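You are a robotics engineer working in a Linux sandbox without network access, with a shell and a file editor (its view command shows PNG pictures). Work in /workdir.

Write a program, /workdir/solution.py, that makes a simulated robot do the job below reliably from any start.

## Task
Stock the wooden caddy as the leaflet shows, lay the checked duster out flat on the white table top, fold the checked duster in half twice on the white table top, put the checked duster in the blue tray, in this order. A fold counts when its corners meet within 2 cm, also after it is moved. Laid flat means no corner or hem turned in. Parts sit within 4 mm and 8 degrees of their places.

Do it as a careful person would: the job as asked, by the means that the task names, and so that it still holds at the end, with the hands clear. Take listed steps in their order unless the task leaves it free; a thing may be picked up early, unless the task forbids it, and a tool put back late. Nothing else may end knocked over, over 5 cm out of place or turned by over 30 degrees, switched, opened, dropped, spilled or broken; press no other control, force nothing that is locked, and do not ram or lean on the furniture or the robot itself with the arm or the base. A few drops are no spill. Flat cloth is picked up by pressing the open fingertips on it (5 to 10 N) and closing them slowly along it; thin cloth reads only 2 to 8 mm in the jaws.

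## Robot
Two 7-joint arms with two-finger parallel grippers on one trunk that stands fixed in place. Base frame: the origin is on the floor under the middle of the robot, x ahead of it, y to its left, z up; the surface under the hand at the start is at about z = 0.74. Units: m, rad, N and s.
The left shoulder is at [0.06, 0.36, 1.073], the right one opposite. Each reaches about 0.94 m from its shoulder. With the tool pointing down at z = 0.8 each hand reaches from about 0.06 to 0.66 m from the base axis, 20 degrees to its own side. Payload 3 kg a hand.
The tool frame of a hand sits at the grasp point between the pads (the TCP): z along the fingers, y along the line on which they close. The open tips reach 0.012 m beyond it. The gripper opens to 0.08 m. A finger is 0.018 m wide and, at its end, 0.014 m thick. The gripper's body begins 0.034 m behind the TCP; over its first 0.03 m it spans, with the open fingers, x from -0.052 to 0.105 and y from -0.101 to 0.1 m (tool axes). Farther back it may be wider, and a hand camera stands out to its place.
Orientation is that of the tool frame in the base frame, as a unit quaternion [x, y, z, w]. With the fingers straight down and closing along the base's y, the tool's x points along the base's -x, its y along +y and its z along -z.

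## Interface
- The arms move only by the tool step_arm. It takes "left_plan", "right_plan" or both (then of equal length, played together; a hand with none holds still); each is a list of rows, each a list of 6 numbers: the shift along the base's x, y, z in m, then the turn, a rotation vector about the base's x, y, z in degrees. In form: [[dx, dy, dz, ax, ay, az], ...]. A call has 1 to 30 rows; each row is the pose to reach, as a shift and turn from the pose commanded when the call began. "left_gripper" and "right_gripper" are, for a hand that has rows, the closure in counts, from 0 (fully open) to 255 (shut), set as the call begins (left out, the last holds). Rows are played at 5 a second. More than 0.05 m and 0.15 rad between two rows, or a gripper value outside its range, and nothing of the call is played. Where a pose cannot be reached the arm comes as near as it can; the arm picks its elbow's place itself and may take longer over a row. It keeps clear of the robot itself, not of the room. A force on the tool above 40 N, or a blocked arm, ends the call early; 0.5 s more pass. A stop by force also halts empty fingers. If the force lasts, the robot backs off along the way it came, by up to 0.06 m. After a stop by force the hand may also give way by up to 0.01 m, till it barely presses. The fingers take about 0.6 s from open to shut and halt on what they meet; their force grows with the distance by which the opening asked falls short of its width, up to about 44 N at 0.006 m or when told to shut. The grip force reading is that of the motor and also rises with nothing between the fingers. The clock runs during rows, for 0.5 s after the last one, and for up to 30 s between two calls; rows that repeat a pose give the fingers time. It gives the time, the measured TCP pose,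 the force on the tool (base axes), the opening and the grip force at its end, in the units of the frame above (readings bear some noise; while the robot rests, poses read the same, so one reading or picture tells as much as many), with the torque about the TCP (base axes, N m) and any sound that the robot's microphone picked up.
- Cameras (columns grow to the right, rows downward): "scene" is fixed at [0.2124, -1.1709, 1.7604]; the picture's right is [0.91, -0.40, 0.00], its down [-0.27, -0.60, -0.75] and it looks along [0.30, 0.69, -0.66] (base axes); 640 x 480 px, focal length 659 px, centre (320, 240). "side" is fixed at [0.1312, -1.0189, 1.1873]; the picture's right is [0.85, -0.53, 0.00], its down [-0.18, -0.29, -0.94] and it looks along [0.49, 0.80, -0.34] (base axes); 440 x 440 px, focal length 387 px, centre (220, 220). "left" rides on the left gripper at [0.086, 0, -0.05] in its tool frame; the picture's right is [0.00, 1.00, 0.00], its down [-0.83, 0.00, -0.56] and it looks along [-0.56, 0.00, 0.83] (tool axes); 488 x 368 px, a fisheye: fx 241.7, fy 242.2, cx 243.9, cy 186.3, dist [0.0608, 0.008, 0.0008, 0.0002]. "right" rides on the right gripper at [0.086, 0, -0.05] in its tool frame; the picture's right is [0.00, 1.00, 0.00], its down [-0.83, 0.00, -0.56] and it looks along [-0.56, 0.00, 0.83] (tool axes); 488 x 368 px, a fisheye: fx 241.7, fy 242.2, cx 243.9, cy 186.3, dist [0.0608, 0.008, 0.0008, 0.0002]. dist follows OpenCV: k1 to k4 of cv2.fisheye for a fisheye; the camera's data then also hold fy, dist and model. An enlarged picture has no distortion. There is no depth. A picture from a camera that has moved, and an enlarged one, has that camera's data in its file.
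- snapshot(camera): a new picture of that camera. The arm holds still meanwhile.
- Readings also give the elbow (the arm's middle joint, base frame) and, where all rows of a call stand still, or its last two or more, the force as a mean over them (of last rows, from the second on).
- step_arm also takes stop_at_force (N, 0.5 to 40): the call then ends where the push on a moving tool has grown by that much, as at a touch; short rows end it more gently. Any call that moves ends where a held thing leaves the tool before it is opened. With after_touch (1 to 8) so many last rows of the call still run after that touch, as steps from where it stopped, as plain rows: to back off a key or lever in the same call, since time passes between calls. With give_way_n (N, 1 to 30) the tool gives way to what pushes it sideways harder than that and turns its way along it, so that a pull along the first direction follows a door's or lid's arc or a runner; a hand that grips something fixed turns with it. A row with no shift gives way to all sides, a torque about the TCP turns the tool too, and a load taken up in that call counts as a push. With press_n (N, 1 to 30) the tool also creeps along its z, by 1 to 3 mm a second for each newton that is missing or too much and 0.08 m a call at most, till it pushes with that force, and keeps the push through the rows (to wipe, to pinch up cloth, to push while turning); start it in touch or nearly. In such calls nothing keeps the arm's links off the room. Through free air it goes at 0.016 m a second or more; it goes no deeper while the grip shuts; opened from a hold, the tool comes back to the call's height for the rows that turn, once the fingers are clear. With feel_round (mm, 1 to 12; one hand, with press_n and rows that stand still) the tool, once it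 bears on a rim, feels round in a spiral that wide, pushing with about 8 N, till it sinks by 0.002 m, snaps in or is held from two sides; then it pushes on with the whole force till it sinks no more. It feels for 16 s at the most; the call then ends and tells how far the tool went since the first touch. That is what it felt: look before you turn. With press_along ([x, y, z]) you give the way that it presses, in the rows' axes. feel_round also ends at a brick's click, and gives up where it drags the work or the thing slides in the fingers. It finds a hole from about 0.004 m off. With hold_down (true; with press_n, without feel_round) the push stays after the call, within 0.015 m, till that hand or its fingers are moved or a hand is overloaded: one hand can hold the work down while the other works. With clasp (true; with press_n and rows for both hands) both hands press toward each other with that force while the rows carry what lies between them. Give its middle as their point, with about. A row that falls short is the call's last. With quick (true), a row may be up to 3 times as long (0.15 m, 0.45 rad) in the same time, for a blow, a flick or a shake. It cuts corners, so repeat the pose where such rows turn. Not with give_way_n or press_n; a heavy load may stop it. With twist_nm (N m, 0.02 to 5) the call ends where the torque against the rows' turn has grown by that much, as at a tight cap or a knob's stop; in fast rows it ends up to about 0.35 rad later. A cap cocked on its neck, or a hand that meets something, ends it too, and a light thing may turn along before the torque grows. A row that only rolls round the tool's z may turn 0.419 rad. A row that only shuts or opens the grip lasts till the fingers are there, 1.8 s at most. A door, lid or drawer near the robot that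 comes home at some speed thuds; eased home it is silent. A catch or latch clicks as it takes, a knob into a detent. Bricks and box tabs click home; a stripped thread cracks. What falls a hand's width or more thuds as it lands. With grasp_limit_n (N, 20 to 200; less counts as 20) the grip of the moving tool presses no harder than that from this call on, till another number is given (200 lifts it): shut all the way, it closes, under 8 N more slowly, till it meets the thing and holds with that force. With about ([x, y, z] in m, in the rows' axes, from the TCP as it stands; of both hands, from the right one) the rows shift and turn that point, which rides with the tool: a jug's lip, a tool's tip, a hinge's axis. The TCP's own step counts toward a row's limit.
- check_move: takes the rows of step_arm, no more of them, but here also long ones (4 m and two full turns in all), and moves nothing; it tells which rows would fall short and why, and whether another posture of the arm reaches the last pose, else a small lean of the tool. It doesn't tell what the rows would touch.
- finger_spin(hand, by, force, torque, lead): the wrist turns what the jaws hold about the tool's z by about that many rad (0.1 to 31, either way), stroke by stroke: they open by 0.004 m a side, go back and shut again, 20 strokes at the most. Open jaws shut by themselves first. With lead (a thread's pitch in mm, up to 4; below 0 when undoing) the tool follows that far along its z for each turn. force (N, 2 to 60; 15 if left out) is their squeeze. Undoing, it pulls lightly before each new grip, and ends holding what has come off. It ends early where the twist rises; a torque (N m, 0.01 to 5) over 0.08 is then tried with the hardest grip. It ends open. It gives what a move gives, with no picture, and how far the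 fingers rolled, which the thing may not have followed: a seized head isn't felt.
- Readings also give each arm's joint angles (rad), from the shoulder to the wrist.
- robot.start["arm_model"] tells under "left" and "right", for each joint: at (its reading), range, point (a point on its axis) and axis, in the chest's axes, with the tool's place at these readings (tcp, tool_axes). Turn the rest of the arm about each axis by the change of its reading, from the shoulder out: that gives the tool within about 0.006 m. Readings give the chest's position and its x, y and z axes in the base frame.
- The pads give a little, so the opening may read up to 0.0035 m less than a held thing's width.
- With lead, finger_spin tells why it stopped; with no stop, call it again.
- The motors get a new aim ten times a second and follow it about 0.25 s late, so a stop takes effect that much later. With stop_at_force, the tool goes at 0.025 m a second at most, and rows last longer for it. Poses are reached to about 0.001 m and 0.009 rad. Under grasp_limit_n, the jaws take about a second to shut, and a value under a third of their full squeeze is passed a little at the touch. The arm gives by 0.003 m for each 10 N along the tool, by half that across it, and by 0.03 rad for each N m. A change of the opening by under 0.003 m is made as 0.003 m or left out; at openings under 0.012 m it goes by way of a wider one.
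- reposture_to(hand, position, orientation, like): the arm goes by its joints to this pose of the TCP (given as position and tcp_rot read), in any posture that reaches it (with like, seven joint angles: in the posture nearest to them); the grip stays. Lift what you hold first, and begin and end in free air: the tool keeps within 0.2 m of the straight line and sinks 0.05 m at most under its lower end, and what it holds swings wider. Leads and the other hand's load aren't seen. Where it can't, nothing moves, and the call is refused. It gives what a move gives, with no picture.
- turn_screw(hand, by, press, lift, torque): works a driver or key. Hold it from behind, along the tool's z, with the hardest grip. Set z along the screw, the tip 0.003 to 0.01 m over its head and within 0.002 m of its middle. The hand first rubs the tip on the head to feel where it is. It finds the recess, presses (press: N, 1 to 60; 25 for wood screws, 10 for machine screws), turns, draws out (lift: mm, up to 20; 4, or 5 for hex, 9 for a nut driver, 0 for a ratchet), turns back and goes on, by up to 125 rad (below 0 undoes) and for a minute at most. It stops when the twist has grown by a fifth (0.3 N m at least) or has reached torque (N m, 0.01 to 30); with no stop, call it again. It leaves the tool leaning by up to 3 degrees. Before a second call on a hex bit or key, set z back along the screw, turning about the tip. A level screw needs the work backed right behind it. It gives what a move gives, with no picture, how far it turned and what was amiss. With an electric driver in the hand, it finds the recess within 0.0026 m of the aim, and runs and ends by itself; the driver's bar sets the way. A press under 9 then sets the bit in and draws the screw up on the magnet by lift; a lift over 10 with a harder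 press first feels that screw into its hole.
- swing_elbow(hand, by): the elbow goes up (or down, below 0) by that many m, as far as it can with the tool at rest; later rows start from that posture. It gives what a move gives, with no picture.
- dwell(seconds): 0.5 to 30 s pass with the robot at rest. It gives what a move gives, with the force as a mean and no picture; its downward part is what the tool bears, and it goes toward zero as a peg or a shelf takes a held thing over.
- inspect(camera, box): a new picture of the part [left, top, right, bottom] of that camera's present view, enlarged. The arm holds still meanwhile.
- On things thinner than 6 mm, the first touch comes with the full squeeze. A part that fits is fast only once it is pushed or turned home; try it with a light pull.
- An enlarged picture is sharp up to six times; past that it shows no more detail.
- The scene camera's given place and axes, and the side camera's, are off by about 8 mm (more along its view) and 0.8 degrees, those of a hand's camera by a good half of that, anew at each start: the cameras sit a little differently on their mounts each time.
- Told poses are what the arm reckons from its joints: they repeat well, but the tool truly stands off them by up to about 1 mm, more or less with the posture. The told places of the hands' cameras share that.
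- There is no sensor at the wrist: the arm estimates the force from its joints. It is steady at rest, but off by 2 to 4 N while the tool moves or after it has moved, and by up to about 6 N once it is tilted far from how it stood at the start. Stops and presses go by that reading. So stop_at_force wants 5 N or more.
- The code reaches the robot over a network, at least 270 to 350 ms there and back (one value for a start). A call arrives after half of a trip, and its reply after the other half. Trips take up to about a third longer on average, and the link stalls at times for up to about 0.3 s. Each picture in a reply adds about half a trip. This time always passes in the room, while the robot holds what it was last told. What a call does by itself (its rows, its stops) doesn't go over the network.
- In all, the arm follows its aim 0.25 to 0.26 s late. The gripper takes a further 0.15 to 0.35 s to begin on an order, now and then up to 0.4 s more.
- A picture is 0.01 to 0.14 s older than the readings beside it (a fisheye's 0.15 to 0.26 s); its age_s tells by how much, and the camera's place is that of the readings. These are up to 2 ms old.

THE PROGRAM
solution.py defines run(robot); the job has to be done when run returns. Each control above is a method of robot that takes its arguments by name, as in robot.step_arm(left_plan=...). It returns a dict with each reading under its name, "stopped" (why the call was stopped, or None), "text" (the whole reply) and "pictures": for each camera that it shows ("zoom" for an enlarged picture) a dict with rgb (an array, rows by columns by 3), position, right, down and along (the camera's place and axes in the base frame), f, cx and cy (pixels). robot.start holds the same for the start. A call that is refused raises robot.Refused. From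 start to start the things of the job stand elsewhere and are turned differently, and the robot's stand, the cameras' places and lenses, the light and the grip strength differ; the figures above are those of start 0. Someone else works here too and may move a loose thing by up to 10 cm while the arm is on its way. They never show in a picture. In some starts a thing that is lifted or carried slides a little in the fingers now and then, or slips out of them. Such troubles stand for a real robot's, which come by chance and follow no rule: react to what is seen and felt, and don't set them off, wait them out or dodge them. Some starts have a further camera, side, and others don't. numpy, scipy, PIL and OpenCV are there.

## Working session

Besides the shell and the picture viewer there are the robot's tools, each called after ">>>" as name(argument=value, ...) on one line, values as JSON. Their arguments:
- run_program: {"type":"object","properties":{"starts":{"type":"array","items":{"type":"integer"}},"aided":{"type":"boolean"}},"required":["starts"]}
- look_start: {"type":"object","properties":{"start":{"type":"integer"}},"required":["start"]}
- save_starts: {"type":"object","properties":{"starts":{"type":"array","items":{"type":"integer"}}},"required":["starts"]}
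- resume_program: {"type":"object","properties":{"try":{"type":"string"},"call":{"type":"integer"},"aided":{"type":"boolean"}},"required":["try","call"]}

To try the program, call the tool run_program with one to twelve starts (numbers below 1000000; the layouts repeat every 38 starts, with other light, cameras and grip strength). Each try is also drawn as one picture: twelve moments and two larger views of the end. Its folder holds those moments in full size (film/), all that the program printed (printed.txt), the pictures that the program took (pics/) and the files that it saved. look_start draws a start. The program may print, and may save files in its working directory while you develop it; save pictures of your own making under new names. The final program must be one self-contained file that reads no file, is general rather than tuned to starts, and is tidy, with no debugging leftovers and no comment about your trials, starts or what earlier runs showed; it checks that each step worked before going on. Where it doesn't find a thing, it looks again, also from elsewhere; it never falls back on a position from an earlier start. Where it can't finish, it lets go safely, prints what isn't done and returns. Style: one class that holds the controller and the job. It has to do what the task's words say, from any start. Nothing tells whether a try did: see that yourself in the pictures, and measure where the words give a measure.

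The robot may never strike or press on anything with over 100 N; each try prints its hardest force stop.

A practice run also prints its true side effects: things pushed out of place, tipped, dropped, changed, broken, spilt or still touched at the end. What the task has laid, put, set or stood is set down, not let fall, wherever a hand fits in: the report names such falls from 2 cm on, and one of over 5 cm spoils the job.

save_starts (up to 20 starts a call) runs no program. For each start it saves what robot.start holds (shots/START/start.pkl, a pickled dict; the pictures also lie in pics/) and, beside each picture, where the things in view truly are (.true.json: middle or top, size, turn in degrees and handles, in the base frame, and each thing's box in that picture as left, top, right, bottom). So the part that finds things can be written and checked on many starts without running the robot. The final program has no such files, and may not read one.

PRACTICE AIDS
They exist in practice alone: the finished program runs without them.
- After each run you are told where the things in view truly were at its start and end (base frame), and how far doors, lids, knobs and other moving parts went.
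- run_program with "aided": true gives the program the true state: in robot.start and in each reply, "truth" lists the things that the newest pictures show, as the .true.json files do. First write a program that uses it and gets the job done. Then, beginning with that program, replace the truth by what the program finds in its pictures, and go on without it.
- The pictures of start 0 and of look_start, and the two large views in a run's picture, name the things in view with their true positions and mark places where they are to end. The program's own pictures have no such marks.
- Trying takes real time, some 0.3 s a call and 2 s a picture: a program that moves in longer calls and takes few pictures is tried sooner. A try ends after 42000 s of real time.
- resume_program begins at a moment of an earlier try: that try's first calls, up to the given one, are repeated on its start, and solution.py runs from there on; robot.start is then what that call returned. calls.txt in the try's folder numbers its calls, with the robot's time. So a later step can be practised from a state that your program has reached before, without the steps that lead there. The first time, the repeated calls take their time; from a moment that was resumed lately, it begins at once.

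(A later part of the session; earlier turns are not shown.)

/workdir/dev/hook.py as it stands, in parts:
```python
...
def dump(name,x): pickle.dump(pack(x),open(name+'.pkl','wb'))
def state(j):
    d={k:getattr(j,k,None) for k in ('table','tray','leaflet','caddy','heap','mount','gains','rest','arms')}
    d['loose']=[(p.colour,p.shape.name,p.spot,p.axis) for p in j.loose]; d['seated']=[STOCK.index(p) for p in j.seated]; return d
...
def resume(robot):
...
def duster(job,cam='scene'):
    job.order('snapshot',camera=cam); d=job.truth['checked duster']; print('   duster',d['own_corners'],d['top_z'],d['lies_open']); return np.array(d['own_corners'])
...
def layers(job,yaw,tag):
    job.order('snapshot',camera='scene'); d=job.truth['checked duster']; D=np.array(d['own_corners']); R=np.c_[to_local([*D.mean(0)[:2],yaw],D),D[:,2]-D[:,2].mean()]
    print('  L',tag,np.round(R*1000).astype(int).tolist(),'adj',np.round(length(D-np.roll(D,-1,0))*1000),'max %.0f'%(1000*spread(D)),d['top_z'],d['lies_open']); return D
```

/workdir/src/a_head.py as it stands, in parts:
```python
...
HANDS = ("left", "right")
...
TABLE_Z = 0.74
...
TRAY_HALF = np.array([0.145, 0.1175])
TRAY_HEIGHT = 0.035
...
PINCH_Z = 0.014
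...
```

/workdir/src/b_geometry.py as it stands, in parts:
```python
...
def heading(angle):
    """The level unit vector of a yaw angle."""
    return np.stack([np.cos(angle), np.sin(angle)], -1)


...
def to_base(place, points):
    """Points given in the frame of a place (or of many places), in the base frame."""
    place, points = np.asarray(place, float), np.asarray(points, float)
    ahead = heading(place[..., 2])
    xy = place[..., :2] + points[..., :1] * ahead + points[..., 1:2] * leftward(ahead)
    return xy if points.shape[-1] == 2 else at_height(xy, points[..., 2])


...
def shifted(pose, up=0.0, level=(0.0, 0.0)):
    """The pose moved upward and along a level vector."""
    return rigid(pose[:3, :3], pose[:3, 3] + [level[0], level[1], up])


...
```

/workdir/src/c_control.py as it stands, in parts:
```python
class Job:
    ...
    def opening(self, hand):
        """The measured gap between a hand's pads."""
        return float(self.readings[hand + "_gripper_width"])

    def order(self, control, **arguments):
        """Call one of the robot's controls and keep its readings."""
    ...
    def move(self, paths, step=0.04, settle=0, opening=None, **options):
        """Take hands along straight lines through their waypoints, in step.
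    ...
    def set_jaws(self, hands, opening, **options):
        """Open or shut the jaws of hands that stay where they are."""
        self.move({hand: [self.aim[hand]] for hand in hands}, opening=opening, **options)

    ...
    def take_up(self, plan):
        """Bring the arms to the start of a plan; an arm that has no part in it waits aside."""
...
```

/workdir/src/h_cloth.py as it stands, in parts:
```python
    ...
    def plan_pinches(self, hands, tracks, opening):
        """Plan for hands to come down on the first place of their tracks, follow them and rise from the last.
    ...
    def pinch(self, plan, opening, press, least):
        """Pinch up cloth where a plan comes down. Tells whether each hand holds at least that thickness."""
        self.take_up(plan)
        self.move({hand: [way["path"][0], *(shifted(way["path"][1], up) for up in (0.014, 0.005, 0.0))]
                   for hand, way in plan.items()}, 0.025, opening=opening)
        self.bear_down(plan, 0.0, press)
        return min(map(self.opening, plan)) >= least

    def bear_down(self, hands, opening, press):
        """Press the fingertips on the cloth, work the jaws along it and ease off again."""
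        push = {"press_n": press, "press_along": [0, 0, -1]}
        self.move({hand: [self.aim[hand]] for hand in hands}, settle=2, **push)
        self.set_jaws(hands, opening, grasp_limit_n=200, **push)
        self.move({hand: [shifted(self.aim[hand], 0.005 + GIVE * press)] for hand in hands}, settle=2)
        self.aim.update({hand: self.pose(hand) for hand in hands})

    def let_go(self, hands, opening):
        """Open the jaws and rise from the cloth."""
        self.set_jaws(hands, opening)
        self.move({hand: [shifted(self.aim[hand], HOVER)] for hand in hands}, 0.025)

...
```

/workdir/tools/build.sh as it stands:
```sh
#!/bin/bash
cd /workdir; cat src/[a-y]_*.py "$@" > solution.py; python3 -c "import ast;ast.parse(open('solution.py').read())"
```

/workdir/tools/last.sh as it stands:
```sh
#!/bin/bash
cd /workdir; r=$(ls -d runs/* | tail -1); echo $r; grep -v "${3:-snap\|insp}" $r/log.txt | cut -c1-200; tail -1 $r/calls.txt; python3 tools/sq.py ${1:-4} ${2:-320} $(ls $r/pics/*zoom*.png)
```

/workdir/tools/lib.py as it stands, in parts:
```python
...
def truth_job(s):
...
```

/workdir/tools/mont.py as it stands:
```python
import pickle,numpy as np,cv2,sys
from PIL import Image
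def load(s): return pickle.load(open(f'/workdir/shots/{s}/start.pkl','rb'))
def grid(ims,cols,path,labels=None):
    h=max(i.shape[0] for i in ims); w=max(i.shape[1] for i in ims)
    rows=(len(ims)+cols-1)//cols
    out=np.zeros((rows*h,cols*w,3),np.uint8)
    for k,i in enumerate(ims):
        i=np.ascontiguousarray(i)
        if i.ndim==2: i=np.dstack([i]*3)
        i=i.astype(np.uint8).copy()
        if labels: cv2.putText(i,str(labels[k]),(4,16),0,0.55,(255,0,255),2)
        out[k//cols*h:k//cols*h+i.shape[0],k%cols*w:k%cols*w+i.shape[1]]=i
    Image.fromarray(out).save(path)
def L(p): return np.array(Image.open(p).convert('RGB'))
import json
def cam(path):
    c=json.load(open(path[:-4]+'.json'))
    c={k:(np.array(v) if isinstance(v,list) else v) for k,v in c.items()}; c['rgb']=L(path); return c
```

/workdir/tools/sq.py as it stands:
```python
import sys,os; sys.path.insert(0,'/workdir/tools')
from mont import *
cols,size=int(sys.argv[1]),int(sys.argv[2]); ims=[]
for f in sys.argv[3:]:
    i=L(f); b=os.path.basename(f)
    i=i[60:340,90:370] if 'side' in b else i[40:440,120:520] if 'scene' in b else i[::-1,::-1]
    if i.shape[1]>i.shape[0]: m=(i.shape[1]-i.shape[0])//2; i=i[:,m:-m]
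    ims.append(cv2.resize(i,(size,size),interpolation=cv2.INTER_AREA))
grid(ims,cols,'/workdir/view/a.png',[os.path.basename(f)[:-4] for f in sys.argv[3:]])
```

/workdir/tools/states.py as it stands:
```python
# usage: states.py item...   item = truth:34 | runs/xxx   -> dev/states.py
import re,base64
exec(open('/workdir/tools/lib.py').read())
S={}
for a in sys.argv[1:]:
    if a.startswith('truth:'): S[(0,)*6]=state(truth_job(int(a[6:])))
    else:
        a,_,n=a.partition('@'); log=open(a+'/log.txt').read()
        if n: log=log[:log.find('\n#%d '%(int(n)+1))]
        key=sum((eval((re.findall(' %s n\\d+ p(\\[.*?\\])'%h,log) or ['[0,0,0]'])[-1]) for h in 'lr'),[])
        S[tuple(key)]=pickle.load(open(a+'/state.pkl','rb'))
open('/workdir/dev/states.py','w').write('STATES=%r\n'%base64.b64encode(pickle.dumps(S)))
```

```bash
cd /workdir && tools/last.sh 3 360 '^#\|MOVED'
```

```text
runs/037_start34
   duster [[0.389, 0.099, 0.745], [0.396, 0.094, 0.743], [0.393, 0.101, 0.741], [0.389, 0.098, 0.746]] 0.757 0.25
  L before [[2, -2, 1], [-3, 5, -1], [-2, -3, -3], [3, -1, 2]] adj [9. 8. 7. 1.] max 9 0.757 0.25
pinch True 0.0121
  L pinched [[2, -2, 2], [-6, 2, 0], [-3, -5, -2], [7, 4, 1]] adj [ 9.  7. 14.  8.] max 14 0.776 0.2
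  L hang [[-3, 13, 19], [-9, 9, 23], [15, -38, -62], [-3, 16, 21]] adj [  8. 100. 101.   4.] max 101 0.921 0.15
0.0121
  L laid [[3, 14, -1], [-6, 6, 1], [-11, -49, 1], [13, 29, 1]] adj [12. 55. 82. 19.] max 82 0.823 0.2
  L opened [[-1, 8, -1], [-5, 8, 1], [-10, -46, 1], [16, 31, 0]] adj [ 5. 54. 81. 28.] max 81 0.823 0.22
  L free [[-1, 8, -1], [-4, 8, 1], [-10, -46, 1], [15, 31, 0]] adj [ 4. 54. 81. 28.] max 81 0.823 0.22
147 266.9 s inspect
```

View /workdir/view/a.png

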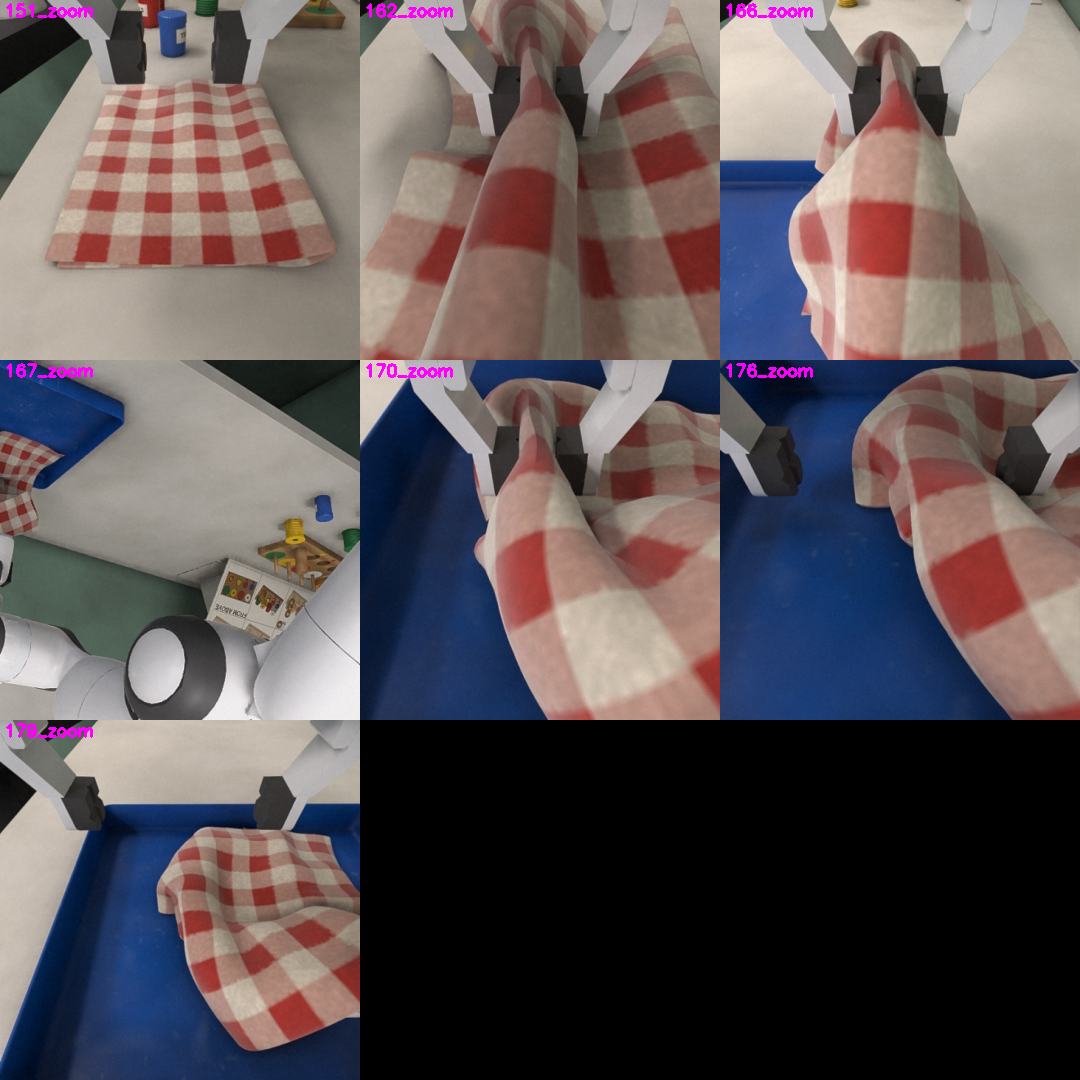

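```bash
cd /workdir && cat > dev/c11.py <<'E'
def drag_tray(job,goal):
    h='right'; z=TABLE_Z+TRAY_HEIGHT-0.008
    for k in (2,1,3,0):
        way=heading(k*np.pi/2); p=way*(TRAY_HALF-0.002); rows=np.array([job.tray,goal])
        plan=job.plan_pinches([h],[np.c_[to_base(rows,p),rows[:,2]+(k+1)*np.pi/2,[z,z]]],0.04)
        if plan: break
    job.take_up(plan); P=plan[h]['path']; job.move({h:P[:2]},0.02,opening=0.04); job.set_jaws([h],0.0,grasp_limit_n=200); print('tray',k,job.opening(h))
    job.move({h:P[2:3]},0.02); job.let_go([h],0.04); job.tray=goal
    job.order('snapshot',camera='scene'); print(goal,job.truth['tray'])
def run(robot):
    job=resume(robot); job.tray=np.array([0.722,-0.339,np.radians(17)])
    def pics(b=[114,88,374,348]):
        for h in HANDS: job.order('inspect',camera=h,box=b)
    try:
        D=duster(job); w=0.204; yaw=job.table[2]; op=0.076; m=0.056; z0=TABLE_Z+PINCH_Z; hang=0.155-m-op/2; inset=0.02
        drag_tray(job,np.array([*to_base(job.table,[-0.352+0.16,-0.31]),yaw]))
        mid=to_base([*D.mean(0)[:2],yaw],[0.0775,-w/2])
        hold=np.array([*to_base([*mid,yaw],[0.0775-m,0]),yaw]); ey=job.tray[2]
        end=np.array([*to_base([*job.tray[:2],ey],[-0.145,0]),ey])
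        def row(x,z,e=end): return [*to_base(e,[x,0,e[2]]),z]
        rows=np.array([[*hold,z0+0.005],row(-0.3*hang,z0+0.8*hang,hold),row(-0.5*hang,z0+hang+0.055,hold),row(-0.04,z0+hang+0.055),row(-0.04,z0+hang+0.01),row(0,z0+hang+0.005),row(0.04,z0+0.04),row(0.09,z0+0.03),row(0.13,z0+0.028),row(0.19,z0+0.028),row(0.172,z0+0.011)])
        plan=job.plan_pinches(HANDS,[np.c_[to_base(rows[:,:3],[0,s*(w/2-inset)]),rows[:,2]+np.pi/2,rows[:,3]] for s in (1,-1)],op)
        go=lambda a,b,s,**k: job.move({hand: way["path"][a:b] for hand, way in plan.items()}, s, **k)
        layers(job,hold[2],'before')
        print('pinch',job.pinch(plan,op,12,0.0015),[job.opening(h) for h in HANDS]); layers(job,hold[2],'pinched'); pics()
        go(2,6,0.02,settle=2); layers(job,ey,'hang'); pics(); print([job.opening(h) for h in HANDS])
        go(6,11,0.015); layers(job,ey,'laid'); pics()
        go(11,12,0.008); pics(); job.bear_down(HANDS,op,12); layers(job,ey,'opened'); pics()
        job.move({h:[shifted(job.aim[h],0.08)] for h in HANDS},0.025); layers(job,ey,'free'); pics([84,28,404,348])
    except Exception: traceback.print_exc(file=sys.stdout)
    dump('state',state(job))
E
tools/build.sh dev/hook.py dev/states.py dev/c11.py; sed -i 's/ls $r\/pics\/\*zoom\*.png)/ls $r\/pics\/*zoom*.png | tail -${4:-24})/' tools/last.sh
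```

```text
(no output)
```

>>> resume_program(try="036_start34", call=120, aided=true)

```text
start 34: the program ran to its end; ended at 226 s after 1 calls; force stops 0; side effects: none; picture: runs/038_start34/film.png
truly, at the start (base frame, m): wooden caddy middle [0.583, 0.498, 0.78], turned -84.0 degrees; white sleeving spool middle [0.422, 0.678, 0.762], turned 2.0 degrees; red sleeving spool middle [0.338, 0.407, 0.762], turned 130.0 degrees; yellow sleeving spool middle [0.523, 0.293, 0.762], turned 134.0 degrees; green sleeving spool middle [0.435, 0.422, 0.762], turned 30.0 degrees; blue terminal pot middle [0.426, 0.219, 0.764], turned 130.0 degrees; red terminal pot middle [0.356, 0.329, 0.764], turned -94.0 degrees; yellow terminal pot middle [0.347, 0.612, 0.764], turned -7.0 degrees; amber tape roll middle [0.303, 0.492, 0.749], turned 161.0 degrees; amber tape roll middle [0.389, 0.544, 0.749], turned -90.0 degrees; amber tape roll middle [0.62, 0.704, 0.749], turned -160.0 degrees; checked duster middle [0.631, 0.011, 0.766], its own corners [[0.51, 0.058, 0.741], [0.594, 0.01, 0.741], [0.739, -0.057, 0.741], [0.566, -0.049, 0.743]], 21% lying open; white table top top [0.691, 0.121, 0.74], turned -77.0 degrees; tray top [0.722, -0.334, 0.744], turned -72.0 degrees
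truly, at the end (base frame, m): wooden caddy middle [0.583, 0.498, 0.78], turned -84.0 degrees; white sleeving spool middle [0.422, 0.678, 0.762], turned 2.0 degrees; red sleeving spool middle [0.338, 0.407, 0.762], turned 130.0 degrees; yellow sleeving spool middle [0.523, 0.293, 0.762], turned 134.0 degrees; green sleeving spool middle [0.435, 0.422, 0.762], turned 30.0 degrees; blue terminal pot middle [0.424, 0.219, 0.764], turned 130.0 degrees; red terminal pot middle [0.356, 0.329, 0.764], turned -94.0 degrees; yellow terminal pot middle [0.347, 0.612, 0.764], turned -7.0 degrees; amber tape roll middle [0.303, 0.492, 0.749], turned 161.0 degrees; amber tape roll middle [0.389, 0.544, 0.749], turned -90.0 degrees; amber tape roll middle [0.62, 0.704, 0.749], turned -160.0 degrees; checked duster middle [0.485, 0.017, 0.744], its own corners [[0.389, 0.099, 0.745], [0.396, 0.094, 0.743], [0.393, 0.101, 0.741], [0.389, 0.098, 0.746]], 25% lying open; white table top top [0.691, 0.121, 0.74], turned -77.0 degrees; tray top [0.722, -0.339, 0.744], turned -73.0 degrees; blue tray middle [0.722, -0.339, 0.757], turned -73.0 degrees
```

```bash
cd /workdir && tools/last.sh 4 320 '^#\|MOVED' 12
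```

```text
runs/038_start34
   duster [[0.389, 0.099, 0.745], [0.396, 0.094, 0.743], [0.393, 0.101, 0.741], [0.389, 0.098, 0.746]] 0.757 0.25
Traceback (most recent call last):
  File "solution.py", line 1677, in run
    drag_tray(job,np.array([*to_base(job.table,[-0.352+0.16,-0.31]),yaw]))
    ~~~~~~~~~^^^^^^^^^^^^^^^^^^^^^^^^^^^^^^^^^^^^^^^^^^^^^^^^^^^^^^^^^^^^^
  File "solution.py", line 1668, in drag_tray
    job.take_up(plan); P=plan[h]['path']; job.move({h:P[:2]},0.02,opening=0.04); job.set_jaws([h],0.0,grasp_limit_n=200); print('tray',k,job.opening(h))
    ~~~~~~~~~~~^^^^^^
  File "solution.py", line 710, in take_up
    if hand not in plan:
       ^^^^^^^^^^^^^^^^
TypeError: argument of type 'NoneType' is not iterable
121 226.0 s snapshot
```

View /workdir/view/a.png

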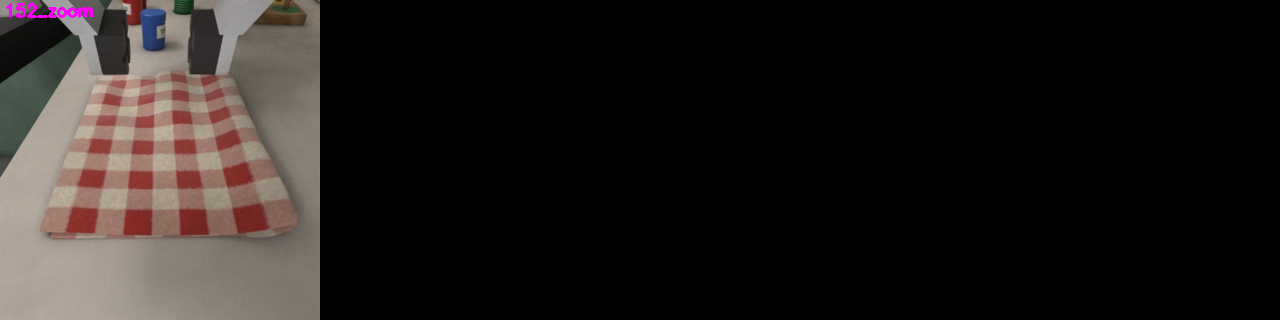

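```bash
cd /workdir && python3 - <<'E'
s=open('dev/c11.py').read()
s=s.replace("h='right'; z=TABLE_Z+TRAY_HEIGHT-0.008","h='right'; z=TABLE_Z+TRAY_HEIGHT-0.008; was,job.tray=job.tray,None").replace("np.array([job.tray,goal])","np.array([was,goal])").replace("for k in (2,1,3,0)","for k in (2,0,1,3)")
open('dev/c11.py','w').write(s)
E
cat > tools/dry.py <<'E'
exec(open('/workdir/tools/lib.py').read())
exec(open(sys.argv[1]).read())
J=truth_job(34); J.truth={'tray':0}; J.robot.inspect=lambda **k:{}
resume=lambda r:J; duster=lambda j,**k:np.array(eval(sys.argv[2])); layers=lambda j,y,t:print('L',t) or duster(j); dump=lambda *a:None
run(None)
E
python3 tools/dry.py dev/c11.py "[[0.389, 0.099, 0.745], [0.396, 0.094, 0.743], [0.393, 0.101, 0.741], [0.389, 0.098, 0.746]]"; tools/build.sh dev/hook.py dev/states.py dev/c11.py
```

```text
tray 2 0.003
[ 0.5737 -0.2242  0.2269] 0
L before
pinch True [0.003, 0.003]
L pinched
L hang
[0.003, 0.003]
L laid
L opened
L free
```

>>> resume_program(try="036_start34", call=120, aided=true)

```text
start 34: the program ran to its end; ended at 289 s after 40 calls; force stops 0; side effects: none; picture: runs/039_start34/film.png
truly, at the start (base frame, m): wooden caddy middle [0.583, 0.498, 0.78], turned -84.0 degrees; white sleeving spool middle [0.422, 0.678, 0.762], turned 2.0 degrees; red sleeving spool middle [0.338, 0.407, 0.762], turned 130.0 degrees; yellow sleeving spool middle [0.523, 0.293, 0.762], turned 134.0 degrees; green sleeving spool middle [0.435, 0.422, 0.762], turned 30.0 degrees; blue terminal pot middle [0.426, 0.219, 0.764], turned 130.0 degrees; red terminal pot middle [0.356, 0.329, 0.764], turned -94.0 degrees; yellow terminal pot middle [0.347, 0.612, 0.764], turned -7.0 degrees; amber tape roll middle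 [0.303, 0.492, 0.749], turned 161.0 degrees; amber tape roll middle [0.389, 0.544, 0.749], turned -90.0 degrees; amber tape roll middle [0.62, 0.704, 0.749], turned -160.0 degrees; checked duster middle [0.631, 0.011, 0.766], its own corners [[0.51, 0.058, 0.741], [0.594, 0.01, 0.741], [0.739, -0.057, 0.741], [0.566, -0.049, 0.743]], 21% lying open; white table top top [0.691, 0.121, 0.74], turned -77.0 degrees; tray top [0.722, -0.334, 0.744], turned -72.0 degrees
truly, at the end (base frame, m): wooden caddy middle [0.583, 0.498, 0.78], turned -84.0 degrees; white sleeving spool middle [0.422, 0.678, 0.762], turned 2.0 degrees; red sleeving spool middle [0.338, 0.407, 0.762], turned 130.0 degrees; yellow sleeving spool middle [0.523, 0.293, 0.762], turned 134.0 degrees; green sleeving spool middle [0.435, 0.422, 0.762], turned 30.0 degrees; blue terminal pot middle [0.424, 0.219, 0.764], turned 130.0 degrees; red terminal pot middle [0.356, 0.329, 0.764], turned -94.0 degrees; yellow terminal pot middle [0.347, 0.612, 0.764], turned -7.0 degrees; amber tape roll middle [0.303, 0.492, 0.749], turned 161.0 degrees; amber tape roll middle [0.389, 0.544, 0.749], turned -90.0 degrees; amber tape roll middle [0.62, 0.704, 0.749], turned -160.0 degrees; checked duster middle [0.571, -0.222, 0.749], its own corners [[0.469, -0.152, 0.751], [0.473, -0.153, 0.749], [0.473, -0.148, 0.745], [0.468, -0.153, 0.753]], 25% lying open; white table top top [0.691, 0.121, 0.74], turned -77.0 degrees; tray top [0.574, -0.224, 0.744], turned -77.0 degrees; blue tray middle [0.574, -0.224, 0.757], turned -77.0 degrees
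```

```bash
cd /workdir && tools/last.sh 4 320 '^#\|MOVED' 12
```

```text
runs/039_start34
   duster [[0.389, 0.099, 0.745], [0.396, 0.094, 0.743], [0.393, 0.101, 0.741], [0.389, 0.098, 0.746]] 0.757 0.25
tray 2 0.0031
[ 0.5737 -0.2242  0.2269] {'name': 'tray', 'top': [0.574, -0.224, 0.744], 'size': [0.229, 0.284], 'yaw': -77.0}
  L before [[-2, 2, 1], [3, -5, -1], [2, 3, -3], [-3, 1, 2]] adj [9. 8. 7. 1.] max 9 0.757 0.25
pinch True [0.0074, 0.0066]
  L pinched [[-3, 1, 1], [3, -3, -1], [1, 2, -3], [0, 0, 3]] adj [8. 6. 6. 4.] max 8 0.784 0.17
  L hang [[-5, -1, -1], [-2, -3, -1], [14, 4, -3], [-6, -1, 3]] adj [ 3. 17. 21.  4.] max 21 0.844 0.08
[0.0074, 0.0066]
  L laid [[-1, -1, 2], [2, -1, -1], [2, 4, -5], [-2, -1, 3]] adj [ 4.  6. 10.  2.] max 10 0.801 0.16
  L opened [[-2, 0, 1], [2, -2, -1], [3, 3, -5], [-3, -1, 3]] adj [ 5.  6. 11.  2.] max 11 0.765 0.25
  L free [[-2, 0, 1], [2, -2, -1], [3, 3, -5], [-3, -1, 3]] adj [ 5.  6. 11.  2.] max 11 0.765 0.25
160 288.4 s inspect
```

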